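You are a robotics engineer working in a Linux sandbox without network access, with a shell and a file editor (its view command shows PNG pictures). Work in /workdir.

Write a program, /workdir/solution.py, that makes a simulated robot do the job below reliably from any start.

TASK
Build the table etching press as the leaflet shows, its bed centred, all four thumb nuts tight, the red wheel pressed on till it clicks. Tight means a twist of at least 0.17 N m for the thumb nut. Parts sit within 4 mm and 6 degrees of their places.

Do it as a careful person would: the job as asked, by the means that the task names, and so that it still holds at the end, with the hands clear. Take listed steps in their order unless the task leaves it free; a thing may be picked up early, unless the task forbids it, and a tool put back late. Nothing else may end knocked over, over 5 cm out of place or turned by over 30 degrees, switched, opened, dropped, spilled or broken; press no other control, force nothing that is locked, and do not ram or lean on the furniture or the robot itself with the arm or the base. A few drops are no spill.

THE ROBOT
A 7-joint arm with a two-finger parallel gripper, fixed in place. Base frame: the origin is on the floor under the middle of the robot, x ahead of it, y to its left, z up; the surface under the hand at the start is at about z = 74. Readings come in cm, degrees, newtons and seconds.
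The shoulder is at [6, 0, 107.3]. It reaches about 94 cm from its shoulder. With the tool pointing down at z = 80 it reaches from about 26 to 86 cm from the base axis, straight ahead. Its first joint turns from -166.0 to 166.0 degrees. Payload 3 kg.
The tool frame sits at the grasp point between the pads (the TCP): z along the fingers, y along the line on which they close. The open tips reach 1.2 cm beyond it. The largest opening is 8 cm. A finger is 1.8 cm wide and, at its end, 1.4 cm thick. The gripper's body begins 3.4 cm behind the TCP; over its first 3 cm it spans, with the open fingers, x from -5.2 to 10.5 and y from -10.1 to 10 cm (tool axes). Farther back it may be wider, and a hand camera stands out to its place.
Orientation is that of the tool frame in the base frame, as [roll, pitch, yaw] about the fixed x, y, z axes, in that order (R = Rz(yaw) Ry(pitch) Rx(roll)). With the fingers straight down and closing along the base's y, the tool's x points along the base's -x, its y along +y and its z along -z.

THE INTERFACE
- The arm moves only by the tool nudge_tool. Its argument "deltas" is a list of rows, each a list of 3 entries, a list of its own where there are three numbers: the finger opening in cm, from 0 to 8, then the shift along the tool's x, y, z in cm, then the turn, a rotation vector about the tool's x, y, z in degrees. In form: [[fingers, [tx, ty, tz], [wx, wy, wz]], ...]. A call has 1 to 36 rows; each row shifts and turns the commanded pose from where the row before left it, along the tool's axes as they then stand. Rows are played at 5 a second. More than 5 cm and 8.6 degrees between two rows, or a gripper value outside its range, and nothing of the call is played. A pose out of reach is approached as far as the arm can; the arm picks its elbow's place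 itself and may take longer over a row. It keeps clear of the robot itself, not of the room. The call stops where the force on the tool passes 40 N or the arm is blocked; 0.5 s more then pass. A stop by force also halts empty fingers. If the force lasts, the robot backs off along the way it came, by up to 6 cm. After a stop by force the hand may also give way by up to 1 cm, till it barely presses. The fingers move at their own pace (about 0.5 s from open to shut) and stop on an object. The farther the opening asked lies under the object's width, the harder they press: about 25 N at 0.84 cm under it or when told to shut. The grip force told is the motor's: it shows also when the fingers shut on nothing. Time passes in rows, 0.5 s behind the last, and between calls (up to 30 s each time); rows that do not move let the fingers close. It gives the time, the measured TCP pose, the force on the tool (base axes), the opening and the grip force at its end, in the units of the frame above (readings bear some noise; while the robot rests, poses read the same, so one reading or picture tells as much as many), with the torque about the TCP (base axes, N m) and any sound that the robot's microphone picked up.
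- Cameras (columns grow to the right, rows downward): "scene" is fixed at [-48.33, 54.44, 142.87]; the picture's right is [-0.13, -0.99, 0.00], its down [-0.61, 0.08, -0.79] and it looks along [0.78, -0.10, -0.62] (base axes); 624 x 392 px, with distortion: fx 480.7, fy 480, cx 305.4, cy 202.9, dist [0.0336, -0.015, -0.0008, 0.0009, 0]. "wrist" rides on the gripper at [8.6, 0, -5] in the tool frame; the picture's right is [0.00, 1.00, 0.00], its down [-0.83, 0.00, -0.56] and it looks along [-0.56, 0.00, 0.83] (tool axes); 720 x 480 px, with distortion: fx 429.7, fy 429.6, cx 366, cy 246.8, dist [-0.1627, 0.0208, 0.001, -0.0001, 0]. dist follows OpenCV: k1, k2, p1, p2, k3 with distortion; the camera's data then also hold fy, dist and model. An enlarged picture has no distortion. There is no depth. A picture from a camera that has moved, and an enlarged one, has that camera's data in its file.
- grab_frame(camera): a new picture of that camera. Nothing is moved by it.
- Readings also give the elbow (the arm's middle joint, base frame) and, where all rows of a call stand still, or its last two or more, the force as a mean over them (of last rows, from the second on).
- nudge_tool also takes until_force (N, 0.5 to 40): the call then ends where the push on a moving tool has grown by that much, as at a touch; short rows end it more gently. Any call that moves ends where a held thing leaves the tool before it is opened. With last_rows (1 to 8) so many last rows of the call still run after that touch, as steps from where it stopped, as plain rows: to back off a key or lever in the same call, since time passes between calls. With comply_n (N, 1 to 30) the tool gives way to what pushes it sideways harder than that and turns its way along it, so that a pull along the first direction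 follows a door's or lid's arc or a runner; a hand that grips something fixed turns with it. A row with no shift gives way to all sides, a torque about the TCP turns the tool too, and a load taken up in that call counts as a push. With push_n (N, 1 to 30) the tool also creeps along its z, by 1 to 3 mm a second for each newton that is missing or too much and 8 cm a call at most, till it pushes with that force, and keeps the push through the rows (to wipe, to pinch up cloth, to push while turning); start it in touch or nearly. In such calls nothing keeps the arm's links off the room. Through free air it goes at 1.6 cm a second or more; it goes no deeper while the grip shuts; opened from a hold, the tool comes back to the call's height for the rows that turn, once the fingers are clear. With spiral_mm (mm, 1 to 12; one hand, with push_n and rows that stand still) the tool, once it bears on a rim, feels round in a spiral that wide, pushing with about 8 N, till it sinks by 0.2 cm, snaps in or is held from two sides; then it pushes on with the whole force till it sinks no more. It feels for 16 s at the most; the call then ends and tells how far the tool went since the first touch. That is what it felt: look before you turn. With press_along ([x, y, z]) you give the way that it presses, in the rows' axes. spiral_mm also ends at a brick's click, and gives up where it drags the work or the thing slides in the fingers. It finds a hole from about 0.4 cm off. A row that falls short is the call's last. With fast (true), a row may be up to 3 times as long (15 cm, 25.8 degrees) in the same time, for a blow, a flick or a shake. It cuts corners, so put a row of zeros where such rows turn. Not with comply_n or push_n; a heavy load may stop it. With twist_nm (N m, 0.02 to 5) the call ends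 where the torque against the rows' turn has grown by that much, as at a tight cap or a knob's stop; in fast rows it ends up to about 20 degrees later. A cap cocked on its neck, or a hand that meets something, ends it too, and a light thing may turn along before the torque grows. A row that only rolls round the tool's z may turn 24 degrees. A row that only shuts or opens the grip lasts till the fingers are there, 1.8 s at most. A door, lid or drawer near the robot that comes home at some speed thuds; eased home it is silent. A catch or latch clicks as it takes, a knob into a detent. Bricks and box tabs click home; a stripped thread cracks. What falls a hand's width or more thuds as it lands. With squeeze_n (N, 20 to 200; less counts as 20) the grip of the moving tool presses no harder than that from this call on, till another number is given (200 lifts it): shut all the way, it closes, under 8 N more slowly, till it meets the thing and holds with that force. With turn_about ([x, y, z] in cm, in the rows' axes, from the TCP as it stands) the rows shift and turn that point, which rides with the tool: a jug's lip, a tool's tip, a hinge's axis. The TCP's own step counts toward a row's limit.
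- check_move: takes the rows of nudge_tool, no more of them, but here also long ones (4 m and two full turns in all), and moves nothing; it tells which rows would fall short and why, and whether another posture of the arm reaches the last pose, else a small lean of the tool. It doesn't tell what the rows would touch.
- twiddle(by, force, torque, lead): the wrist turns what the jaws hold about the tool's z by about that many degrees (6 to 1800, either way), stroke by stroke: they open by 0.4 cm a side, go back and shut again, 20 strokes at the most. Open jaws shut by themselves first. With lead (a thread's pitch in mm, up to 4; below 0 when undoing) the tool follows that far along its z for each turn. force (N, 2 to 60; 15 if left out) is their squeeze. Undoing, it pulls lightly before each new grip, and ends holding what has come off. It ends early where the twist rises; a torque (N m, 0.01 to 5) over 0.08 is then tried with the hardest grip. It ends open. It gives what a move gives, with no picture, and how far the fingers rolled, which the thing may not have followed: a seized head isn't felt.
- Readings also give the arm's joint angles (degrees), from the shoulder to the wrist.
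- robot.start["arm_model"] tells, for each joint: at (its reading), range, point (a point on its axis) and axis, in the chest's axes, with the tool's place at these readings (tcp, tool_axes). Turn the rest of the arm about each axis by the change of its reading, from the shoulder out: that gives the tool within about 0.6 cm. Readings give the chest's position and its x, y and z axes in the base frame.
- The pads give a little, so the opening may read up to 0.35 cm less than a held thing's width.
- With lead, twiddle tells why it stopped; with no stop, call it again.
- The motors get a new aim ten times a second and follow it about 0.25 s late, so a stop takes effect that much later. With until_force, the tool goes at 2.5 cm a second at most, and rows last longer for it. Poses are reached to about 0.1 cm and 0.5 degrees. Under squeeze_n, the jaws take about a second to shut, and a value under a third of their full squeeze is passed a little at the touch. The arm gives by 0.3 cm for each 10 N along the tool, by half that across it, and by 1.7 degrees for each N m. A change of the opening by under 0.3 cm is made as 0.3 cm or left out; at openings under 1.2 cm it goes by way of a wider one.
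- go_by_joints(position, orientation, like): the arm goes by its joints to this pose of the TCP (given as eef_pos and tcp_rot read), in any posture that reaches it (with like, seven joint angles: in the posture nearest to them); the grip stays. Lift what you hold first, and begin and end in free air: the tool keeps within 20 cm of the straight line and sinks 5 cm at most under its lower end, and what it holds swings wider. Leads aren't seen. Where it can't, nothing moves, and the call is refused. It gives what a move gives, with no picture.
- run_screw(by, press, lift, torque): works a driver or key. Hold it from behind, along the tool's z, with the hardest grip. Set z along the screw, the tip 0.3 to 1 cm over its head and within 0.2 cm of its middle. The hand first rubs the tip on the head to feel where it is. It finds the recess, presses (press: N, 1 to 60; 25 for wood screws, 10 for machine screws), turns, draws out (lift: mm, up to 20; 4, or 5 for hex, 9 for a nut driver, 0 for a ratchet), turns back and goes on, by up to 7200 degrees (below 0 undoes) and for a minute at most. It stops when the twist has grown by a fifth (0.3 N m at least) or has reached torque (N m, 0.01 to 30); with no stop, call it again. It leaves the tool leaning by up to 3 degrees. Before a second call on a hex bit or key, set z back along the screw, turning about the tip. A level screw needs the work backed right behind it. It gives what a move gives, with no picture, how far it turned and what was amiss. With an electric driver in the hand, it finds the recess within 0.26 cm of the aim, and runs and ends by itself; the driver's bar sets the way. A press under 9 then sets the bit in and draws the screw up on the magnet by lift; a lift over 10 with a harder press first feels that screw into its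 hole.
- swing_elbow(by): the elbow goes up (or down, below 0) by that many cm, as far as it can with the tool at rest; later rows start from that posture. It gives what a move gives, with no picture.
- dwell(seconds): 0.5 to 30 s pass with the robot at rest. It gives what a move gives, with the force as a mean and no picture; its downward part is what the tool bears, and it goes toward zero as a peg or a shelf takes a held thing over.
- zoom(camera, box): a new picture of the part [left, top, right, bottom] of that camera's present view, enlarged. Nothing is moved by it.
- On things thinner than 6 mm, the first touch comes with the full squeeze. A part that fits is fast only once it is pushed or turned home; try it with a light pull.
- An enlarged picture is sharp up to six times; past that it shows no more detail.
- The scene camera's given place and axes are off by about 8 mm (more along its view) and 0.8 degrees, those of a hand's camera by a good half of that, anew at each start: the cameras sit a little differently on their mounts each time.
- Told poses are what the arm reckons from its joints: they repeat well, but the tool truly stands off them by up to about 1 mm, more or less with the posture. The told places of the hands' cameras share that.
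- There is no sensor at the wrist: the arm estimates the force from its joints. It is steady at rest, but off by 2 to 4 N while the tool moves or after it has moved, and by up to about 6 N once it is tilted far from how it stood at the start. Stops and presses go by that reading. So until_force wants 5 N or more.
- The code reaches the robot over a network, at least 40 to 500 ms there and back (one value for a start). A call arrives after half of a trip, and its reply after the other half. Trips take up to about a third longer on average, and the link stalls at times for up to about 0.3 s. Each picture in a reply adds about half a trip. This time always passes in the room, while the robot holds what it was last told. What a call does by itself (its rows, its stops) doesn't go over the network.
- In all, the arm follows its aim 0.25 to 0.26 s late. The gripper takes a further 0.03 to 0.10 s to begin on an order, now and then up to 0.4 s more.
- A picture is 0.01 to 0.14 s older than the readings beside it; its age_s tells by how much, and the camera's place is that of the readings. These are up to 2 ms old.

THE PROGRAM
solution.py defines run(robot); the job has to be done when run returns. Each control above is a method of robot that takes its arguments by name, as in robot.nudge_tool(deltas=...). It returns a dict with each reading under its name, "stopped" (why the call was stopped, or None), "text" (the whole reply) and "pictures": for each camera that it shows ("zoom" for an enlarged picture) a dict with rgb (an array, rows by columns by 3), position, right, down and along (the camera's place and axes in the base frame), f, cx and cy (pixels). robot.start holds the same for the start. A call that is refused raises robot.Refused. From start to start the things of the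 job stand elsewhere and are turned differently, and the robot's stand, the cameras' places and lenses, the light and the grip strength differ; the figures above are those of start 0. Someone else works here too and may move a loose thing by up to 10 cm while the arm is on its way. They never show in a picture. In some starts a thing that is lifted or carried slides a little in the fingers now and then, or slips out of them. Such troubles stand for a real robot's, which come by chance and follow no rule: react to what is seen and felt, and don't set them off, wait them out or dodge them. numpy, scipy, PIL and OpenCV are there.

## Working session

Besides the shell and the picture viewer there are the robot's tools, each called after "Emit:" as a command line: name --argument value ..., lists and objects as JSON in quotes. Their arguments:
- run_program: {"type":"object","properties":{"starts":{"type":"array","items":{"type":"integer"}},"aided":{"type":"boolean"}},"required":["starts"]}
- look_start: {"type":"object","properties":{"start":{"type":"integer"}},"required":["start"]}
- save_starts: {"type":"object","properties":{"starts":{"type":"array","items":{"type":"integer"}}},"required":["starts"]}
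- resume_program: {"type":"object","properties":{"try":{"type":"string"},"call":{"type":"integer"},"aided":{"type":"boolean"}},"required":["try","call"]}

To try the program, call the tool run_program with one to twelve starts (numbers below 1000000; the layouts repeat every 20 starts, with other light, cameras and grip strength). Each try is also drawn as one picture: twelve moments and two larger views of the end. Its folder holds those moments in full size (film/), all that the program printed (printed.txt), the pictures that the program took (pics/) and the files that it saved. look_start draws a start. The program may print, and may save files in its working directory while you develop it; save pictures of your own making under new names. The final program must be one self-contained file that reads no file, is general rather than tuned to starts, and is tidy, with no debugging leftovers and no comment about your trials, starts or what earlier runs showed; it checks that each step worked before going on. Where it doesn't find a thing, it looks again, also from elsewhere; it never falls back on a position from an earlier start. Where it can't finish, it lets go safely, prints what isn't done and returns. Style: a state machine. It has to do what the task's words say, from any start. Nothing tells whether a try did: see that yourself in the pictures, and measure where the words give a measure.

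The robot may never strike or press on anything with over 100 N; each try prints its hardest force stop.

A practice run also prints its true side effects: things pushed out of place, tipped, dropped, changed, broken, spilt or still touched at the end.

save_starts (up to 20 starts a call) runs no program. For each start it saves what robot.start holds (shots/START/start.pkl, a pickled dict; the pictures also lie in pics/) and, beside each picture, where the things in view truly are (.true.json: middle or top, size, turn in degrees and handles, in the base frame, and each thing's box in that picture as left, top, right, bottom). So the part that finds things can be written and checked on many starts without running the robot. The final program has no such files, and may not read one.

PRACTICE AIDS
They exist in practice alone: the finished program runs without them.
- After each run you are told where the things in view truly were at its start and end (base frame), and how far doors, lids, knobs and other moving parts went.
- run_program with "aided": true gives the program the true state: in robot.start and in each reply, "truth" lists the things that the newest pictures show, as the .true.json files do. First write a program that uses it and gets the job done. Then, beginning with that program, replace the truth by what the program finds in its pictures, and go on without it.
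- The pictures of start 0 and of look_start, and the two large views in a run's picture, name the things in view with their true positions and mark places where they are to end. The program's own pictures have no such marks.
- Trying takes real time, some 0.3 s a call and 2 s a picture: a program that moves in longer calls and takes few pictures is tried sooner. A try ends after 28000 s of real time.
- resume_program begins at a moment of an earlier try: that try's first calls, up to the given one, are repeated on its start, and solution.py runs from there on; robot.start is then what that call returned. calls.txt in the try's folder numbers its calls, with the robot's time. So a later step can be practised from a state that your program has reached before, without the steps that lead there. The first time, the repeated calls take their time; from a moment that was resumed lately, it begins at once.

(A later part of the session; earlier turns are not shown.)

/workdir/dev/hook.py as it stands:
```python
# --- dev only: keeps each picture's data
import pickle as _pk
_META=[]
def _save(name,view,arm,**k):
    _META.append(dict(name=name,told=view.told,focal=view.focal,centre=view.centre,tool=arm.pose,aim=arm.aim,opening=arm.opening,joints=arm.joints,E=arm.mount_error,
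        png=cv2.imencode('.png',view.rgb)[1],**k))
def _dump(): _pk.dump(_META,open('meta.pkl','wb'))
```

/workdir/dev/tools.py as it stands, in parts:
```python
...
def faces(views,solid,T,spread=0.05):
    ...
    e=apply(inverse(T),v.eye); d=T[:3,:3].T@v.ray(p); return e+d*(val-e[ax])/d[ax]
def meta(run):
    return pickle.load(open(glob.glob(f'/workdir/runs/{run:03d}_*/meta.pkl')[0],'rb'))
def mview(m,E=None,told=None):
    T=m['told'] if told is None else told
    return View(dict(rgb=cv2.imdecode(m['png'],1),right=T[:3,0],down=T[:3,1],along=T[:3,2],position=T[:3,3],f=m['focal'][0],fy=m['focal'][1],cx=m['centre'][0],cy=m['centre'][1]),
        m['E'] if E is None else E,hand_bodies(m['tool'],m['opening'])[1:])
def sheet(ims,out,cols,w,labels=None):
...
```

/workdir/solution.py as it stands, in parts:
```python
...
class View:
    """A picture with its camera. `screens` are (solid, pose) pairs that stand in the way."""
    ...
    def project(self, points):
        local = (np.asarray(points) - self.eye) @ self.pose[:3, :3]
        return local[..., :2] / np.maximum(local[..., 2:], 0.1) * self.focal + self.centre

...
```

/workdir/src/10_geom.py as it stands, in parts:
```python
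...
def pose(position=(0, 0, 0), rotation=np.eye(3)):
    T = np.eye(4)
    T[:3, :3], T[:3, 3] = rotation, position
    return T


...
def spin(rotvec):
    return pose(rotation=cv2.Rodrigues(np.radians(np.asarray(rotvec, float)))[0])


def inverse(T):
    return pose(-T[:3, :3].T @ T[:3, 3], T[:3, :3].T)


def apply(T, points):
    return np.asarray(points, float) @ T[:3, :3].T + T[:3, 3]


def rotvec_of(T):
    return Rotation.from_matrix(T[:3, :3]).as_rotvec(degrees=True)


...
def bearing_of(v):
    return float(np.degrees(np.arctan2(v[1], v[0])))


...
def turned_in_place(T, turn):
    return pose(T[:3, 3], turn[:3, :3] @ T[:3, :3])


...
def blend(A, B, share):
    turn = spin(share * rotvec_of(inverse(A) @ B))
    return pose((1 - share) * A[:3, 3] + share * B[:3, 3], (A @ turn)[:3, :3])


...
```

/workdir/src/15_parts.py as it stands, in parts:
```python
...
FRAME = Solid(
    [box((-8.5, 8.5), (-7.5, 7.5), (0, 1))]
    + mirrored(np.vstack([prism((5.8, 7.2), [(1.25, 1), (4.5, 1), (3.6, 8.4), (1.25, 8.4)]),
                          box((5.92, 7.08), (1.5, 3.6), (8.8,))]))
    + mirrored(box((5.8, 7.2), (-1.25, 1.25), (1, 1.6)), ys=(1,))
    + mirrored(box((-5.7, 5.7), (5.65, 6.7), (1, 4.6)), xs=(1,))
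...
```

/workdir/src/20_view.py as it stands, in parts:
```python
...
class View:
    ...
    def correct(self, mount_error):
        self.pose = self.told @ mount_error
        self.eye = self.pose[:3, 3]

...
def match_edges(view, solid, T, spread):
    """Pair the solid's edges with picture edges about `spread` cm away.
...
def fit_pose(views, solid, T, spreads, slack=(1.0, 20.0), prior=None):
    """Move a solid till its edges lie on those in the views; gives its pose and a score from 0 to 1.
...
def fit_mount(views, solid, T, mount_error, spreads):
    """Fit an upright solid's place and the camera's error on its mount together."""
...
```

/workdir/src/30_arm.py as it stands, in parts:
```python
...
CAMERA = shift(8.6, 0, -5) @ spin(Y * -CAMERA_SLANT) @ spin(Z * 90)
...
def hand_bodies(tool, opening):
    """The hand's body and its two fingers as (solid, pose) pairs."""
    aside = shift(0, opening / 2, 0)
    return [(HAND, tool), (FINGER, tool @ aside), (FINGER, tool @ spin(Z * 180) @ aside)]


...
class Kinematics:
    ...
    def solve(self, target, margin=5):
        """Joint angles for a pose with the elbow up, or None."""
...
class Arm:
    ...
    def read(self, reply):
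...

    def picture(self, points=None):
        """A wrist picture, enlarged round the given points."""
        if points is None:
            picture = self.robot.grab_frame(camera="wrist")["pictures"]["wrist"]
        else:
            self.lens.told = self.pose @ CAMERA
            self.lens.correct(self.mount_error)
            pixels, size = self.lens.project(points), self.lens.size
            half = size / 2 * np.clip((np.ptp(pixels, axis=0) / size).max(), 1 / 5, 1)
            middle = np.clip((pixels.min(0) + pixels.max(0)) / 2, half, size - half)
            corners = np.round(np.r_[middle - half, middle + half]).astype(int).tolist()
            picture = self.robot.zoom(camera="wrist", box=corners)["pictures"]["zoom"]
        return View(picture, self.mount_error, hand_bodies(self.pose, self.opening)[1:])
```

Emit:
run_program --starts '[2,4]' --aided true

```text
start 2: the program ran to its end; ended at 109 s after 82 calls; force stops 0; side effects: none; picture: runs/007_start2/film.png
truly, at the start (base frame, cm): bronze lower bearing middle [14.6, 61.1, 75.0], turned -127.0 degrees; nylon upper bearing middle [16.8, 47.5, 75.2], turned 65.0 degrees; black yoke middle [24.0, 58.7, 76.2], turned 45.0 degrees; bronze lower bearing middle [17.1, 65.7, 75.0], turned -54.0 degrees; nylon upper bearing middle [48.5, 58.4, 75.8], turned 134.0 degrees; black yoke middle [31.1, 51.6, 76.2], turned 45.0 degrees; dark drive roller middle [37.5, 63.6, 76.5], turned -135.0 degrees; bright top roller middle [32.2, 59.8, 76.5], turned -134.0 degrees; press bed middle [59.4, 27.6, 77.1], turned -45.0 degrees; thumb nut middle [57.1, 7.7, 74.7], turned -100.0 degrees; thumb nut middle [68.1, 22.4, 75.6], turned 101.0 degrees; thumb nut middle [63.5, 13.2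, 74.7], turned -90.0 degrees; thumb nut middle [75.8, 26.1, 74.9], turned -129.0 degrees; red hand wheel middle [45.5, 26.8, 77.5], turned 45.0 degrees; table press frame middle [46.3, 43.5, 80.4], turned -45.0 degrees; table press board middle [44.9, 42.1, 75.0], turned -45.0 degrees
truly, at the end (base frame, cm): bronze lower bearing middle [14.6, 61.1, 75.0], turned -127.0 degrees; nylon upper bearing middle [16.8, 47.5, 75.2], turned 65.0 degrees; black yoke middle [24.0, 58.7, 76.2], turned 45.0 degrees; bronze lower bearing middle [17.1, 65.7, 75.0], turned -54.0 degrees; nylon upper bearing middle [48.5, 58.4, 75.8], turned 134.0 degrees; black yoke middle [31.1, 51.6, 76.2], turned 45.0 degrees; dark drive roller middle [37.5, 63.6, 76.5], turned -135.0 degrees; bright top roller middle [32.2, 59.8, 76.5], turned -134.0 degrees; press bed middle [59.4, 27.6, 77.1], turned -45.0 degrees; thumb nut middle [57.1, 7.7, 74.7], turned -100.0 degrees; thumb nut middle [68.1, 22.4, 75.6], turned 101.0 degrees; thumb nut middle [63.5, 13.2, 74.7], turned -90.0 degrees; thumb nut middle [75.8, 26.1, 74.9], turned -129.0 degrees; red hand wheel middle [45.5, 26.8, 77.5], turned 45.0 degrees; folded yellow t-shirt middle [90.5, 19.8, 77.7], turned -44.0 degrees; folded yellow t-shirt middle [90.9, 20.8, 75.6], turned -46.0 degrees

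start 4: the program ran to its end; ended at 99 s after 90 calls; force stops 0; side effects: none; picture: runs/007_start4/film.png
truly, at the start (base frame, cm): bronze lower bearing middle [18.0, 62.6, 75.9], turned -45.0 degrees; nylon upper bearing middle [12.8, 60.6, 75.8], turned -180.0 degrees; black yoke middle [24.0, 65.8, 76.2], turned 45.0 degrees; bronze lower bearing middle [15.2, 70.7, 75.0], turned -73.0 degrees; nylon upper bearing middle [23.2, 45.0, 75.2], turned -151.0 degrees; black yoke middle [31.1, 58.7, 76.2], turned 45.0 degrees; dark drive roller middle [37.5, 70.6, 76.5], turned -135.0 degrees; bright top roller middle [32.2, 66.8, 76.5], turned -134.0 degrees; press bed middle [59.4, 34.6, 77.1], turned -45.0 degrees; thumb nut middle [46.9, 24.3, 74.7], turned 40.0 degrees; thumb nut middle [63.5, 23.1, 75.6], turned 51.0 degrees; thumb nut middle [65.6, 27.4, 75.6], turned -125.0 degrees; thumb nut middle [51.3, 19.6, 74.7], turned 40.0 degrees; red hand wheel middle [45.5, 33.9, 77.5], turned 45.0 degrees
truly, at the end (base frame, cm): bronze lower bearing middle [18.0, 62.6, 75.9], turned -45.0 degrees; nylon upper bearing middle [12.8, 60.6, 75.8], turned -180.0 degrees; black yoke middle [24.0, 65.8, 76.2], turned 45.0 degrees; bronze lower bearing middle [15.2, 70.7, 75.0], turned -73.0 degrees; nylon upper bearing middle [23.2, 45.0, 75.2], turned -151.0 degrees; black yoke middle [31.1, 58.7, 76.2], turned 45.0 degrees; dark drive roller middle [37.5, 70.6, 76.5], turned -135.0 degrees; bright top roller middle [32.2, 66.8, 76.5], turned -134.0 degrees; press bed middle [59.4, 34.6, 77.1], turned -45.0 degrees; thumb nut middle [46.9, 24.3, 74.7], turned 40.0 degrees; thumb nut middle [63.5, 23.1, 75.6], turned 51.0 degrees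; thumb nut middle [65.6, 27.4, 75.6], turned -125.0 degrees; thumb nut middle [51.3, 19.6, 74.7], turned 40.0 degrees; red hand wheel middle [45.5, 33.9, 77.5], turned 45.0 degrees; folded yellow t-shirt middle [90.5, 26.9, 77.7], turned -44.0 degrees; folded yellow t-shirt middle [90.9, 27.9, 75.6], turned -46.0 degrees
```

```bash
cd /workdir && sed -i "s#def meta(run):#def meta(run,s='*'):#; s#{run:03d}_\*/meta#{run:03d}_start{s}/meta#" dev/tools.py && cat > /tmp/b.py <<'EOF'
exec(open('/workdir/dev/tools.py').read())
M=meta(7,2)
sheet([mview(m).rgb[...,::-1] for m in M],'my/a.jpg',5,310,[m['name'] for m in M])
EOF
python3 /tmp/b.py
```

```text
(no output)
```

View /workdir/my/a.jpg

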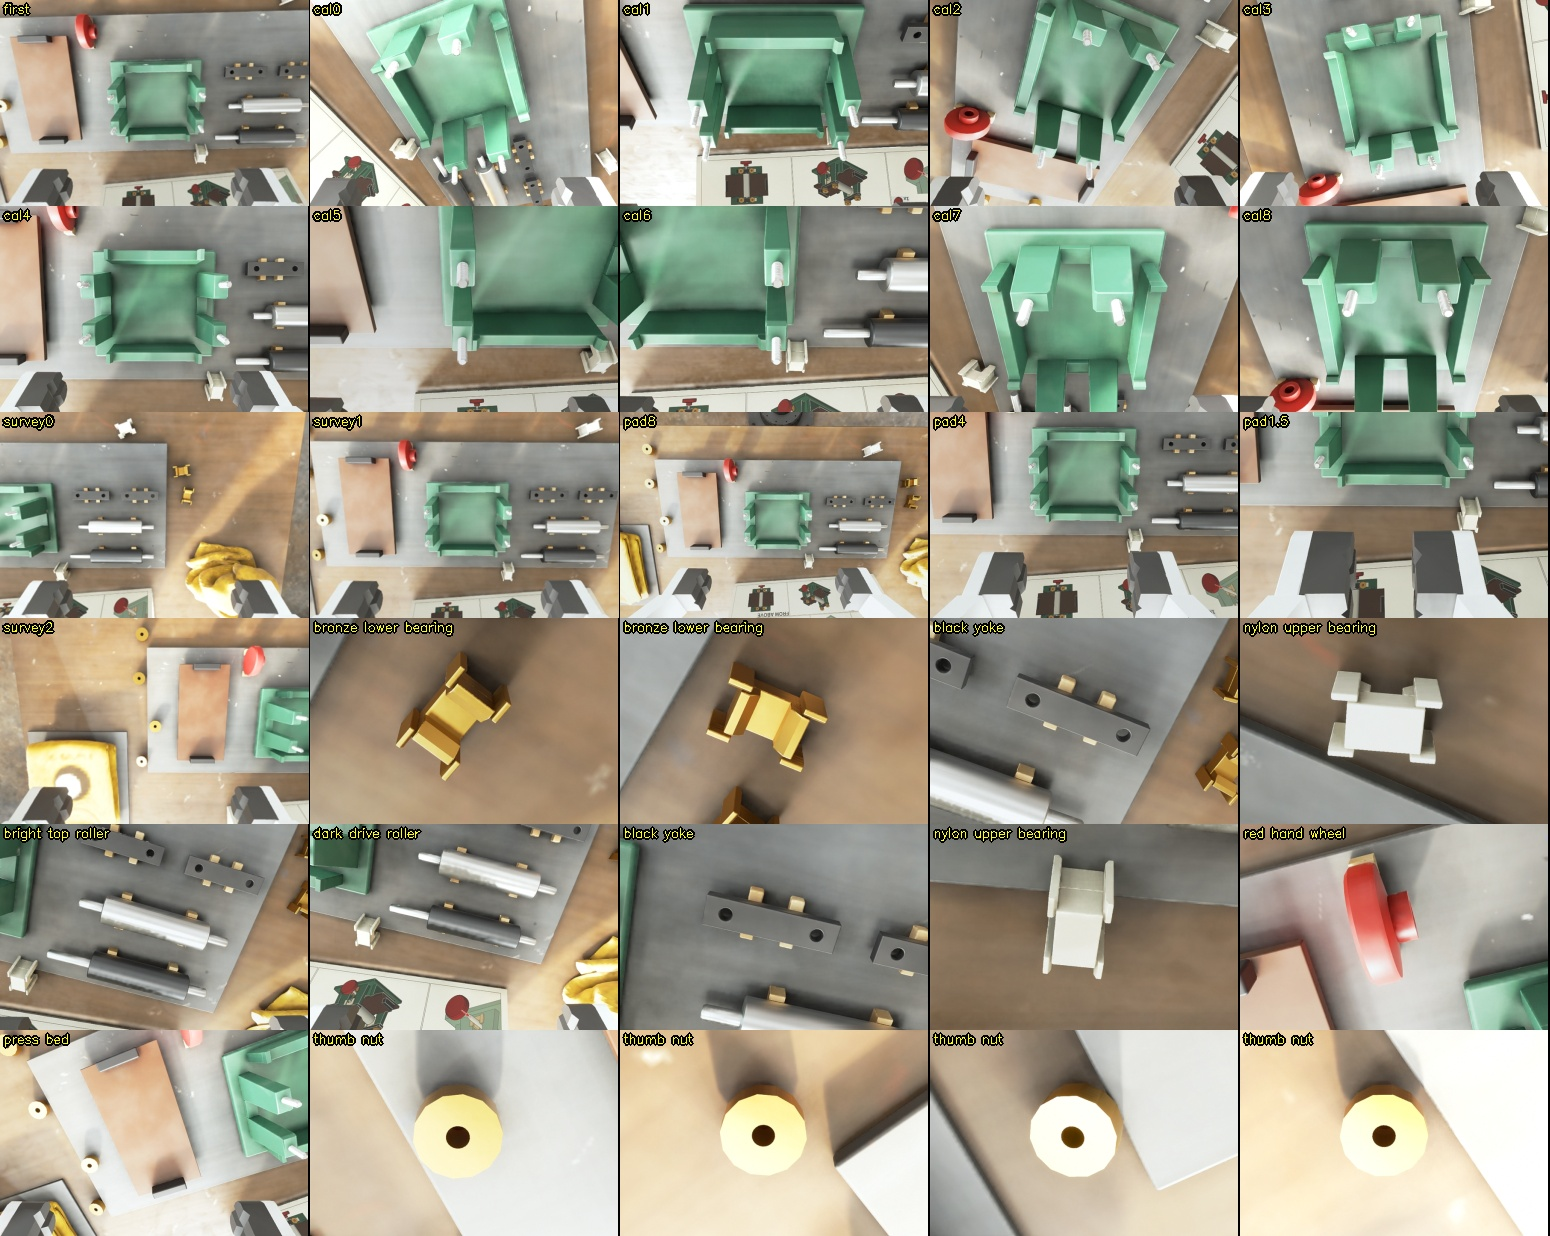

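```bash
cd /workdir && cat > dev/cal.py <<'EOF'
exec(open('/workdir/dev/tools.py').read())
def fit_mount_f(views,solid,T,E,spreads,free=1):
    k=1.;f0=[v.focal.copy() for v in views]
    for spread in spreads:
        N,r=np.diag([0.1,0.1,0.1,1,4,4,4,1e4,1e4,1e4,1e3 if free else 1e14]),np.zeros(11)
        for v,f in zip(views,f0):
            v.correct(E);v.focal=f*k
            p,rates,m,w=match_edges(v,solid,T,spread); l=rates@v.pose[:3,:3]; pc=apply(inverse(v.pose),p)
            J=np.c_[rates,np.cross(p-T[:3,3],rates)[:,2],-l,-np.cross(pc,l),(l[:,:2]*pc[:,:2]).sum(1)]
            N+=(J.T*w)@J;r+=(J.T*w)@m
        s=np.linalg.solve(N,r)
        T=pose(s[:3])@turned_in_place(T,spin(Z*np.degrees(s[3])));E=E@pose(s[4:7])@spin(np.degrees(s[7:10]));k*=1+s[10]
    return T,E,k
if __name__=='__main__':
  for s in (2,4):
    M=[m for m in meta(7,s) if m['name'][:3]=='cal']
    for mode in ('cam','eef','avg'):
      for free in (0,1):
        vs=[mview(m,told={'cam':m['told'],'eef':m['tool']@CAMERA,'avg':blend(m['told'],m['tool']@CAMERA,.5)}[mode]) for m in M]
        F,E,k=fit_mount_f(vs,FRAME,M[0]['F'],np.eye(4),[.6]*3+[.4]*3+[.3,.2,.2,.15,.1,.1,.07,.07]+[.05]*6,free)
        res=np.array([v.pose[:3,:3].T@(fit_pose([v],FRAME,F,[.07,.05]+[.04]*5,(1,.01))[0]-F)[:3,3] for v in vs])
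        print(s,mode,len(vs),F[:3,3],'%.2f'%bearing_of(F[:3,0]),E[:3,3],rotvec_of(E),'%.4f'%k,np.sqrt((res**2).mean(0)))
EOF
python3 dev/cal.py
```

```text
2 cam 9 [46.265 43.64  74.907] -45.02 [0.264 0.377 1.172] [0.307 0.115 0.263] 1.0000 [0.033 0.018 0.045]
2 cam 9 [46.265 43.64  74.907] -45.03 [0.268 0.376 1.168] [0.307 0.105 0.27 ] 1.0003 [0.033 0.019 0.044]
2 eef 9 [46.283 43.522 74.971] -44.93 [0.24  0.36  1.119] [0.229 0.17  0.172] 1.0000 [0.022 0.034 0.043]
2 eef 9 [46.283 43.521 74.973] -44.92 [0.236 0.348 1.235] [0.195 0.182 0.165] 0.9942 [0.021 0.035 0.045]
2 avg 9 [46.275 43.58  74.942] -44.96 [0.25  0.369 1.142] [0.267 0.149 0.204] 1.0000 [0.027 0.023 0.043]
2 avg 9 [46.275 43.579 74.942] -44.96 [0.248 0.365 1.195] [0.257 0.153 0.201] 0.9974 [0.026 0.023 0.044]
4 cam 9 [46.459 50.555 74.875] -45.23 [0.42  0.202 0.379] [0.465 0.149 0.031] 1.0000 [0.01  0.021 0.047]
4 cam 9 [46.459 50.555 74.879] -45.23 [0.42  0.201 0.303] [0.46  0.151 0.031] 1.0038 [0.009 0.021 0.049]
4 eef 9 [46.326 50.541 74.947] -45.11 [0.366 0.212 0.348] [0.463 0.298 0.042] 1.0000 [0.017 0.025 0.049]
4 eef 9 [46.326 50.542 74.952] -45.12 [0.369 0.213 0.239] [0.461 0.292 0.047] 1.0054 [0.017 0.024 0.05 ]
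4 avg 9 [46.392 50.549 74.911] -45.21 [0.402 0.203 0.363] [0.453 0.203 0.06 ] 1.0000 [0.013 0.023 0.049]
4 avg 9 [46.392 50.549 74.916] -45.20 [0.404 0.203 0.265] [0.449 0.198 0.059] 1.0050 [0.013 0.023 0.049]
```

```bash
cd /workdir && python3 - <<'EOF'
s=open('src/30_arm.py').read()
i=s.index('    def picture(')
s=s[:i]+'''    def picture(self, points=None):
        """A wrist picture without distortion, enlarged round the given points if there are any."""
        self.lens.told = self.pose @ CAMERA
        self.lens.correct(self.mount_error)
        size = self.lens.size
        pixels = np.array([(0, 0), size]) if points is None else self.lens.project(points)
        half = size / 2 * np.clip((np.ptp(pixels, axis=0) / size).max(), 1 / 5, 1)
        middle = np.clip((pixels.min(0) + pixels.max(0)) / 2, half, size - half)
        corners = np.round(np.r_[middle - half, middle + half]).astype(int).tolist()
        view = View(self.robot.zoom(camera="wrist", box=corners)["pictures"]["zoom"])
        view.told, view.screens = self.lens.told, hand_bodies(self.pose, self.opening)[1:]
        view.correct(self.mount_error)
        return view


'''
open('src/30_arm.py','w').write(s)
s=open('dev/tools.py').read()
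s=s.replace("T=m['told'] if told","T=m['tool']@CAMERA if told")
open('dev/tools.py','w').write(s)
EOF
cat src/[0-8]*.py dev/hook.py dev/x5.py > solution.py
```

```text
(no output)
```

Emit:
run_program --starts '[0,3,6,7,9,12,14,18]' --aided true

```text
start 0: the program ran to its end; ended at 108 s after 90 calls; force stops 0; side effects: none; picture: runs/008_start0/film.png
truly, at the start (base frame, cm): bronze lower bearing middle [2.6, 72.4, 75.0], turned 75.0 degrees; nylon upper bearing middle [0.3, 63.3, 75.2], turned 177.0 degrees; black yoke middle [13.4, 69.3, 76.2], turned 45.0 degrees; bronze lower bearing middle [13.0, 78.5, 75.5], turned 26.0 degrees; nylon upper bearing middle [28.3, 79.4, 75.8], turned 178.0 degrees; black yoke middle [20.5, 62.2, 76.2], turned 45.0 degrees; dark drive roller middle [26.9, 74.2, 76.5], turned -135.0 degrees; bright top roller middle [21.6, 70.4, 76.5], turned -134.0 degrees; press bed middle [59.6, 38.7, 76.7], turned 134.0 degrees; thumb nut middle [54.3, 15.7, 74.7], turned -43.0 degrees; thumb nut middle [58.4, 25.2, 74.7], turned 150.0 degrees; thumb nut middle [52.0, 21.6, 74.7], turned -8.0 degrees; thumb nut middle [40.4, 25.5, 74.7], turned -16.0 degrees; red hand wheel middle [34.8, 37.4, 77.5], turned 45.0 degrees; table press frame middle [35.7, 54.1, 80.4], turned -45.0 degrees; table press board middle [34.3, 52.7, 75.0], turned -45.0 degrees
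truly, at the end (base frame, cm): bronze lower bearing middle [2.6, 72.4, 75.0], turned 75.0 degrees; nylon upper bearing middle [0.3, 63.3, 75.2], turned 177.0 degrees; black yoke middle [13.4, 69.3, 76.2], turned 45.0 degrees; bronze lower bearing middle [13.0, 78.5, 75.5], turned 26.0 degrees; nylon upper bearing middle [28.3, 79.4, 75.8], turned 178.0 degrees; black yoke middle [20.5, 62.2, 76.2], turned 45.0 degrees; dark drive roller middle [26.9, 74.2, 76.5], turned -135.0 degrees; bright top roller middle [21.6, 70.4, 76.5], turned -134.0 degrees; press bed middle [59.6, 38.7, 76.7], turned 134.0 degrees; thumb nut middle [54.3, 15.7, 74.7], turned -43.0 degrees; thumb nut middle [58.4, 25.2, 74.7], turned 150.0 degrees; thumb nut middle [52.0, 21.6, 74.7], turned -8.0 degrees; thumb nut middle [40.4, 25.5, 74.7], turned -16.0 degrees; red hand wheel middle [34.8, 37.4, 77.5], turned 45.0 degrees; folded yellow t-shirt middle [79.9, 30.4, 77.7], turned -44.0 degrees; folded yellow t-shirt middle [80.3, 31.4, 75.6], turned -46.0 degrees

start 3: the program ran to its end; ended at 91 s after 82 calls; force stops 0; side effects: none; picture: runs/008_start3/film.png
truly, at the start (base frame, cm): bronze lower bearing middle [65.0, 49.2, 75.0], turned 44.0 degrees; nylon upper bearing middle [59.8, 29.9, 76.1], turned -34.0 degrees; black yoke middle [68.5, 39.5, 76.2], turned 0.0 degrees; bronze lower bearing middle [73.6, 46.7, 75.4], turned -116.0 degrees; nylon upper bearing middle [56.5, 11.9, 75.8], turned -66.0 degrees; black yoke middle [68.5, 29.5, 76.2], turned 0.0 degrees; dark drive roller middle [81.5, 33.4, 76.5], turned 180.0 degrees; bright top roller middle [75.0, 34.5, 76.5], turned -179.0 degrees; press bed middle [71.5, -7.5, 77.1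], turned -90.0 degrees; thumb nut middle [58.2, -7.7, 75.6], turned -30.0 degrees; thumb nut middle [62.1, -16.5, 75.6], turned -132.0 degrees; thumb nut middle [73.0, -17.7, 75.6], turned -164.0 degrees; thumb nut middle [80.1, -16.2, 75.6], turned -90.0 degrees; red hand wheel middle [61.1, 1.8, 77.5], turned 0.0 degrees; table press frame middle [73.5, 13.0, 80.4], turned -90.0 degrees; table press board middle [71.5, 13.0, 75.0], turned -90.0 degrees
truly, at the end (base frame, cm): bronze lower bearing middle [65.0, 49.2, 75.0], turned 44.0 degrees; nylon upper bearing middle [59.8, 29.9, 76.1], turned -34.0 degrees; black yoke middle [68.5, 39.5, 76.2], turned 0.0 degrees; bronze lower bearing middle [73.6, 46.7, 75.4], turned -116.0 degrees; nylon upper bearing middle [56.5, 11.9, 75.8], turned -66.0 degrees; black yoke middle [68.5, 29.5, 76.2], turned 0.0 degrees; dark drive roller middle [81.5, 33.4, 76.5], turned 180.0 degrees; bright top roller middle [75.0, 34.5, 76.5], turned -179.0 degrees; press bed middle [71.5, -7.5, 77.1], turned -90.0 degrees; thumb nut middle [58.2, -7.7, 75.6], turned -30.0 degrees; thumb nut middle [62.1, -16.5, 75.6], turned -132.0 degrees; thumb nut middle [73.0, -17.7, 75.6], turned -164.0 degrees; thumb nut middle [80.1, -16.2, 75.6], turned -90.0 degrees; red hand wheel middle [61.1, 1.8, 77.5], turned 0.0 degrees; folded yellow t-shirt middle [88.0, -35.0, 77.7], turned -89.0 degrees; folded yellow t-shirt middle [89.0, -34.6, 75.6], turned -91.0 degrees

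start 6: the program ran to its end; ended at 92 s after 90 calls; force stops 0; side effects: none; picture: runs/008_start6/film.png
truly, at the start (base frame, cm): bronze lower bearing middle [0.4, 62.6, 75.0], turned -10.0 degrees; nylon upper bearing middle [-0.5, 50.4, 75.0], turned 157.0 degrees; black yoke middle [9.9, 58.7, 76.2], turned 45.0 degrees; bronze lower bearing middle [7.8, 51.6, 75.9], turned -45.0 degrees; nylon upper bearing middle [39.8, 56.7, 75.2], turned -77.0 degrees; black yoke middle [17.0, 51.6, 76.2], turned 45.0 degrees; dark drive roller middle [23.4, 63.6, 76.5], turned -135.0 degrees; bright top roller middle [18.0, 59.8, 76.5], turned -134.0 degrees; press bed middle [45.3, 27.6, 77.1], turned -45.0 degrees; thumb nut middle [33.5, 16.5, 74.7], turned 73.0 degrees; thumb nut middle [50.7, 12.5, 74.7], turned -51.0 degrees; thumb nut middle [53.9, 20.4, 75.6], turned -131.0 degrees; thumb nut middle [40.3, 12.2, 74.9], turned -154.0 degrees; red hand wheel middle [31.3, 26.8, 77.5], turned 45.0 degrees; table press frame middle [32.2, 43.5, 80.4], turned -45.0 degrees; table press board middle [30.8, 42.1, 75.0], turned -45.0 degrees
truly, at the end (base frame, cm): bronze lower bearing middle [0.4, 62.6, 75.0], turned -10.0 degrees; nylon upper bearing middle [-0.5, 50.4, 75.0], turned 157.0 degrees; black yoke middle [9.9, 58.7, 76.2], turned 45.0 degrees; bronze lower bearing middle [7.8, 51.6, 75.9], turned -45.0 degrees; black yoke middle [17.0, 51.6, 76.2], turned 45.0 degrees; dark drive roller middle [23.4, 63.6, 76.5], turned -135.0 degrees; bright top roller middle [18.0, 59.8, 76.5], turned -134.0 degrees; press bed middle [45.3, 27.6, 77.1], turned -45.0 degrees; thumb nut middle [33.5, 16.5, 74.7], turned 73.0 degrees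; thumb nut middle [50.7, 12.5, 74.7], turned -51.0 degrees; thumb nut middle [53.9, 20.4, 75.6], turned -131.0 degrees; thumb nut middle [40.3, 12.2, 74.9], turned -154.0 degrees; red hand wheel middle [31.3, 26.8, 77.5], turned 45.0 degrees; folded yellow t-shirt middle [76.3, 19.8, 77.7], turned -44.0 degrees; folded yellow t-shirt middle [76.8, 20.8, 75.6], turned -46.0 degrees; shirt board middle [76.4, 20.5, 74.3], turned -45.0 degrees

start 7: the program ran to its end; ended at 108 s after 90 calls; force stops 0; side effects: none; picture: runs/008_start7/film.png
truly, at the start (base frame, cm): bronze lower bearing middle [18.1, 59.6, 75.0], turned -127.0 degrees; nylon upper bearing middle [7.8, 49.1, 75.2], turned -30.0 degrees; black yoke middle [20.5, 48.1, 76.2], turned 45.0 degrees; bronze lower bearing middle [12.5, 53.1, 75.0], turned 66.0 degrees; nylon upper bearing middle [33.8, 18.2, 75.8], turned 126.0 degrees; black yoke middle [27.6, 41.0, 76.2], turned 45.0 degrees; dark drive roller middle [34.0, 53.0, 76.5], turned -135.0 degrees; bright top roller middle [28.6, 49.1, 76.5], turned -134.0 degrees; press bed middle [55.9, 17.0, 77.1], turned -45.0 degrees; thumb nut middle [41.8, 8.7, 74.7], turned -45.0 degrees; thumb nut middle [62.8, 6.4, 74.9], turned 134.0 degrees; thumb nut middle [59.2, 2.2, 75.2], turned -136.0 degrees; thumb nut middle [70.0, 13.4, 75.0], turned -73.0 degrees; red hand wheel middle [41.9, 16.2, 77.5], turned 45.0 degrees; table press frame middle [42.8, 32.9, 80.4], turned -45.0 degrees; table etching press leaflet middle [54.0, 54.3, 87.3], turned -45.0 degrees
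truly, at the end (base frame, cm): bronze lower bearing middle [18.1, 59.6, 75.0], turned -127.0 degrees; nylon upper bearing middle [7.8, 49.1, 75.2], turned -30.0 degrees; black yoke middle [20.5, 48.1, 76.2], turned 45.0 degrees; bronze lower bearing middle [12.5, 53.1, 75.0], turned 66.0 degrees; nylon upper bearing middle [33.8, 18.2, 75.8], turned 126.0 degrees; black yoke middle [27.6, 41.0, 76.2], turned 45.0 degrees; dark drive roller middle [34.0, 53.0, 76.5], turned -135.0 degrees; bright top roller middle [28.6, 49.1, 76.5], turned -134.0 degrees; press bed middle [55.9, 17.0, 77.1], turned -45.0 degrees; thumb nut middle [41.8, 8.7, 74.7], turned -45.0 degrees; thumb nut middle [62.8, 6.4, 74.9], turned 134.0 degrees; thumb nut middle [59.2, 2.2, 75.2], turned -136.0 degrees; thumb nut middle [70.0, 13.4, 75.0], turned -73.0 degrees; red hand wheel middle [41.9, 16.2, 77.5], turned 45.0 degrees; folded yellow t-shirt middle [86.9, 9.2, 77.7], turned -44.0 degrees; folded yellow t-shirt middle [87.4, 10.2, 75.6], turned -46.0 degrees

start 9: the program ran to its end; ended at 86 s after 82 calls; force stops 0; side effects: none; picture: runs/008_start9/film.png
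truly, at the start (base frame, cm): bronze lower bearing middle [18.0, 55.5, 75.9], turned -45.0 degrees; nylon upper bearing middle [13.5, 67.5, 75.2], turned -172.0 degrees; black yoke middle [24.0, 58.7, 76.2], turned 45.0 degrees; bronze lower bearing middle [23.5, 53.9, 75.9], turned 27.0 degrees; nylon upper bearing middle [26.6, 40.3, 75.8], turned -105.0 degrees; black yoke middle [31.1, 51.6, 76.2], turned 45.0 degrees; dark drive roller middle [37.5, 63.6, 76.5], turned -135.0 degrees; bright top roller middle [32.2, 59.8, 76.5], turned -134.0 degrees; press bed middle [59.4, 27.6, 77.1], turned -45.0 degrees; thumb nut middle [46.7, 19.2, 75.2], turned 127.0 degrees; thumb nut middle [62.7, 12.0, 74.7], turned 20.0 degrees; thumb nut middle [69.2, 15.8, 74.7], turned 175.0 degrees; thumb nut middle [55.9, 12.2, 75.6], turned 73.0 degrees; red hand wheel middle [45.5, 26.8, 77.5], turned 45.0 degrees; table press frame middle [46.3, 43.5, 80.4], turned -45.0 degrees; table press board middle [44.9, 42.1, 75.0], turned -45.0 degrees
truly, at the end (base frame, cm): bronze lower bearing middle [18.0, 55.5, 75.9], turned -45.0 degrees; nylon upper bearing middle [13.5, 67.5, 75.2], turned -172.0 degrees; black yoke middle [24.0, 58.7, 76.2], turned 45.0 degrees; bronze lower bearing middle [23.5, 53.9, 75.9], turned 27.0 degrees; nylon upper bearing middle [26.6, 40.3, 75.8], turned -105.0 degrees; black yoke middle [31.1, 51.6, 76.2], turned 45.0 degrees; dark drive roller middle [37.5, 63.6, 76.5], turned -135.0 degrees; bright top roller middle [32.2, 59.8, 76.5], turned -134.0 degrees; press bed middle [59.4, 27.6, 77.1], turned -45.0 degrees; thumb nut middle [46.7, 19.2, 75.2], turned 127.0 degrees; thumb nut middle [62.7, 12.0, 74.7], turned 20.0 degrees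; thumb nut middle [69.2, 15.8, 74.7], turned 175.0 degrees; thumb nut middle [55.9, 12.2, 75.6], turned 73.0 degrees; red hand wheel middle [45.5, 26.8, 77.5], turned 45.0 degrees; folded yellow t-shirt middle [90.5, 19.8, 77.7], turned -44.0 degrees; folded yellow t-shirt middle [90.9, 20.8, 75.6], turned -46.0 degrees

start 12: the program ran to its end; ended at 89 s after 90 calls; force stops 0; side effects: none; picture: runs/008_start12/film.png
truly, at the start (base frame, cm): bronze lower bearing middle [9.7, 71.8, 75.0], turned 53.0 degrees; nylon upper bearing middle [19.5, 51.5, 75.2], turned 131.0 degrees; black yoke middle [20.5, 69.3, 76.2], turned 45.0 degrees; bronze lower bearing middle [18.4, 62.2, 75.9], turned -45.0 degrees; nylon upper bearing middle [25.8, 54.8, 76.1], turned -45.0 degrees; black yoke middle [27.6, 62.2, 76.2], turned 45.0 degrees; dark drive roller middle [34.0, 74.2, 76.5], turned -135.0 degrees; bright top roller middle [28.6, 70.4, 76.5], turned -134.0 degrees; press bed middle [55.9, 38.2, 77.1], turned -45.0 degrees; thumb nut middle [70.0, 34.6, 74.9], turned 72.0 degrees; thumb nut middle [59.3, 29.3, 75.6], turned -45.0 degrees; thumb nut middle [62.6, 32.4, 75.6], turned 102.0 degrees; thumb nut middle [45.3, 27.8, 75.2], turned -49.0 degrees; red hand wheel middle [41.9, 37.4, 77.5], turned 45.0 degrees
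truly, at the end (base frame, cm): bronze lower bearing middle [9.7, 71.8, 75.0], turned 53.0 degrees; nylon upper bearing middle [19.5, 51.5, 75.2], turned 131.0 degrees; black yoke middle [20.5, 69.3, 76.2], turned 45.0 degrees; bronze lower bearing middle [18.4, 62.2, 75.9], turned -45.0 degrees; nylon upper bearing middle [25.8, 54.8, 76.1], turned -45.0 degrees; black yoke middle [27.6, 62.2, 76.2], turned 45.0 degrees; dark drive roller middle [34.0, 74.2, 76.5], turned -135.0 degrees; bright top roller middle [28.6, 70.4, 76.5], turned -134.0 degrees; press bed middle [55.9, 38.2, 77.1], turned -45.0 degrees; thumb nut middle [70.0, 34.6, 74.9], turned 72.0 degrees; thumb nut middle [59.3, 29.3, 75.6], turned -45.0 degrees; thumb nut middle [62.6, 32.4, 75.6], turned 102.0 degrees; thumb nut middle [45.3, 27.8, 75.2], turned -49.0 degrees; red hand wheel middle [41.9, 37.4, 77.5], turned 45.0 degrees; folded yellow t-shirt middle [86.9, 30.4, 77.7], turned -44.0 degrees; folded yellow t-shirt middle [87.4, 31.4, 75.6], turned -46.0 degrees

start 14: the program ran to its end; ended at 94 s after 90 calls; force stops 0; side effects: none; picture: runs/008_start14/film.png
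truly, at the start (base frame, cm): bronze lower bearing middle [16.6, 60.7, 75.9], turned 41.0 degrees; nylon upper bearing middle [15.1, 51.3, 75.8], turned 9.0 degrees; black yoke middle [20.5, 62.2, 76.2], turned 45.0 degrees; bronze lower bearing middle [13.4, 69.0, 75.0], turned 137.0 degrees; nylon upper bearing middle [28.7, 38.2, 75.8], turned 76.0 degrees; black yoke middle [27.6, 55.2, 76.2], turned 45.0 degrees; dark drive roller middle [34.0, 67.1, 76.5], turned -135.0 degrees; bright top roller middle [28.6, 63.3, 76.5], turned -134.0 degrees; press bed middle [52.6, 29.1, 77.1], turned -45.0 degrees; thumb nut middle [61.7, 42.2, 75.6], turned -170.0 degrees; thumb nut middle [61.5, 18.2, 74.7], turned -3.0 degrees; thumb nut middle [63.8, 23.8, 75.6], turned -78.0 degrees; thumb nut middle [69.9, 30.4, 75.6], turned 123.0 degrees; red hand wheel middle [41.9, 30.3, 77.5], turned 45.0 degrees; table press frame middle [42.8, 47.0, 80.4], turned -45.0 degrees; table press board middle [41.4, 45.6, 75.0], turned -45.0 degrees
truly, at the end (base frame, cm): nylon upper bearing middle [15.1, 51.3, 75.8], turned 9.0 degrees; nylon upper bearing middle [28.7, 38.2, 75.8], turned 76.0 degrees; black yoke middle [27.6, 55.2, 76.2], turned 45.0 degrees; bright top roller middle [28.6, 63.3, 76.5], turned -134.0 degrees; press bed middle [52.6, 29.1, 77.1], turned -45.0 degrees; thumb nut middle [61.7, 42.2, 75.6], turned -170.0 degrees; thumb nut middle [61.5, 18.2, 74.7], turned -3.0 degrees; thumb nut middle [63.8, 23.8, 75.6], turned -78.0 degrees; thumb nut middle [69.9, 30.4, 75.6], turned 123.0 degrees; red hand wheel middle [41.9, 30.3, 77.5], turned 45.0 degrees; folded yellow t-shirt middle [86.9, 23.3, 77.7], turned -44.0 degrees; folded yellow t-shirt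 middle [87.4, 24.3, 75.6], turned -46.0 degrees; shirt board middle [87.0, 24.0, 74.3], turned -45.0 degrees; table press frame middle [42.8, 47.0, 80.4], turned -45.0 degrees; table press board middle [41.4, 45.6, 75.0], turned -45.0 degrees

start 18: the program ran to its end; ended at 95 s after 90 calls; force stops 0; side effects: none; picture: runs/008_start18/film.png
truly, at the start (base frame, cm): bronze lower bearing middle [21.6, 59.0, 75.9], turned -45.0 degrees; nylon upper bearing middle [14.4, 60.9, 75.0], turned -25.0 degrees; black yoke middle [27.6, 62.2, 76.2], turned 45.0 degrees; bronze lower bearing middle [27.4, 56.4, 75.9], turned -1.0 degrees; nylon upper bearing middle [32.9, 47.7, 76.1], turned -45.0 degrees; black yoke middle [34.6, 55.2, 76.2], turned 45.0 degrees; dark drive roller middle [41.1, 67.1, 76.5], turned -135.0 degrees; bright top roller middle [35.7, 63.3, 76.5], turned -134.0 degrees; press bed middle [62.6, 37.7, 76.9], turned -44.0 degrees; thumb nut middle [67.4, 11.5, 74.7], turned 67.0 degrees; thumb nut middle [69.6, 17.4, 74.7], turned 26.0 degrees; thumb nut middle [65.0, 23.0, 75.6], turned 88.0 degrees; thumb nut middle [76.2, 17.5, 74.7], turned 62.0 degrees; red hand wheel middle [49.0, 30.3, 77.5], turned 45.0 degrees; table press frame middle [49.9, 47.0, 80.4], turned -45.0 degrees; table press board middle [48.4, 45.6, 75.0], turned -45.0 degrees
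truly, at the end (base frame, cm): bronze lower bearing middle [21.6, 59.0, 75.9], turned -45.0 degrees; nylon upper bearing middle [14.4, 60.9, 75.0], turned -25.0 degrees; black yoke middle [27.6, 62.2, 76.2], turned 45.0 degrees; bronze lower bearing middle [27.4, 56.4, 75.9], turned -1.0 degrees; nylon upper bearing middle [32.9, 47.7, 76.1], turned -45.0 degrees; black yoke middle [34.6, 55.2, 76.2], turned 45.0 degrees; dark drive roller middle [41.1, 67.1, 76.5], turned -135.0 degrees; bright top roller middle [35.7, 63.3, 76.5], turned -134.0 degrees; press bed middle [62.6, 37.7, 76.9], turned -44.0 degrees; thumb nut middle [67.4, 11.5, 74.7], turned 67.0 degrees; thumb nut middle [69.6, 17.4, 74.7], turned 26.0 degrees; thumb nut middle [65.0, 23.0, 75.6], turned 88.0 degrees; thumb nut middle [76.2, 17.5, 74.7], turned 62.0 degrees; red hand wheel middle [49.0, 30.3, 77.5], turned 45.0 degrees; folded yellow t-shirt middle [94.0, 23.3, 77.7], turned -44.0 degrees; folded yellow t-shirt middle [94.4, 24.3, 75.6], turned -46.0 degrees
```

```bash
cd /workdir && cat > /tmp/b.py <<'EOF'
exec(open('/workdir/dev/tools.py').read())
np.set_printoptions(precision=2)
out={};ims=[];allv=[]
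for run,s in [(7,2),(7,4)]+[(8,s) for s in (0,3,6,7,9,12,14,18)]:
    A=meta(run,s);M=[m for m in A if m['name'][:3]=='cal']
    vs=[mview(m) for m in M]
    F,E=fit_mount(vs,FRAME,M[0]['F'],np.eye(4),[.6]*3+[.4]*3+[.3,.2,.2,.15,.1,.1,.07,.07]+[.05]*6)
    G=spin(Z*(-45 if s!=3 else 0))@F
    print(s,len(vs),(G[:2,3]-[3.5,3]+2.5)%5-2.5,'%.2f %.2f'%(F[2,3],bearing_of(G[:3,1])),E[:3,3],rotvec_of(E))
    out[s]=(run,F,E)
    for v in vs: v.told=inverse(F)@v.told; v.screens=[(a,inverse(F)@b) for a,b in v.screens]; v.correct(E); allv.append(v)
    m=[m for m in A if m['name']=='pad4'][0];v=mview(m,E)
    ys,zs=np.meshgrid(np.arange(-4,4,.0125),np.arange(1.6,-1.2,-.0125))
    im=cv2.remap(v.rgb,v.project(apply(m['tool'],np.dstack([ys*0+.88,ys,zs]))).astype(np.float32),None,1)[...,::-1].copy()
    for y in (-3,-2,2,3): im[::5,round((y+4)/.0125)]=(255,0,255)
    for z in (-.6,1): im[round((1.6-z)/.0125),::5]=(255,0,255)
    ims.append(im)
pickle.dump(out,open('dev/FE.pkl','wb'))
faces(allv,FRAME,np.eye(4),.05)
cv2.imwrite('my/a.jpg',np.vstack([np.hstack(ims[i:i+2]) for i in range(0,8,2)]))
EOF
python3 /tmp/b.py
```

```text
2 9 [0.   0.05] 74.97 0.07 [0.24 0.36 1.12] [0.23 0.17 0.17]
4 9 [-0.   -0.02] 74.95 -0.11 [0.37 0.21 0.35] [0.46 0.3  0.04]
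0 9 [ 0.01 -0.1 ] 75.06 -0.07 [0.52 0.26 1.05] [ 0.11  0.13 -0.26]
3 9 [-0.01 -0.04] 74.99 -0.17 [ 0.01 -0.16  0.96] [ 0.53  0.02 -0.06]
6 9 [-0.03  0.03] 74.98 -0.22 [ 0.25 -0.14  0.14] [ 0.21 -0.5   0.13]
7 9 [ 0.03 -0.02] 75.04 -0.08 [0.33 0.31 0.59] [ 0.22 -0.05  0.08]
9 9 [-0.52 -0.5 ] 74.93 0.11 [-0.07  0.08  0.86] [-0.13 -0.43 -0.33]
12 9 [-0.02  0.  ] 74.98 -0.30 [ 0.57  0.15 -0.02] [0.32 0.37 0.21]
14 9 [-0.02  0.03] 74.95 -0.23 [-0.09  0.38 -0.64] [ 0.04 -0.06 -0.01]
18 9 [0.   0.01] 74.94 -0.05 [-0.05  0.27  0.39] [0.25 0.14 0.25]
  n [ 0.  0. -1.] d 0.00 -> 0.030 (0.006)
  n [0. 0. 1.] d 1.00 -> 0.966 (0.004)
  n [0. 0. 1.] d 1.60 -> 1.614 (0.005)
  n [0. 0. 1.] d 4.60 -> 4.617 (0.002)
  n [0. 0. 1.] d 5.30 -> 5.330 (0.004)
  n [0. 0. 1.] d 8.80 -> 8.810 (0.003)
  n [0. 0. 1.] d 11.00 -> 10.983 (0.002)
  n [0.   0.85 0.53] d 3.39 -> 3.414 (0.003)
  n [0.   0.99 0.11] d 4.58 -> 4.584 (0.002)
  n [0. 1. 0.] d -5.65 -> -5.624 (0.001)
  n [0. 1. 0.] d -1.25 -> -1.254 (0.001)
  n [ 0.  1. -0.] d 6.70 -> 6.712 (0.001)
  n [0. 1. 0.] d 7.50 -> 7.472 (0.002)
  n [0.96 0.   0.29] d -3.14 -> -3.133 (0.002)
  n [0.96 0.   0.29] d 9.31 -> 9.326 (0.003)
  n [ 1.  0. -0.] d -5.80 -> -5.832 (0.002)
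  n [ 1.  0. -0.] d -5.15 -> -5.147 (0.003)
  n [ 1.  0. -0.] d 5.70 -> 5.712 (0.002)
  n [ 1.  0. -0.] d 7.20 -> 7.203 (0.001)
  n [ 1.  0. -0.] d 8.50 -> 8.489 (0.001)
```

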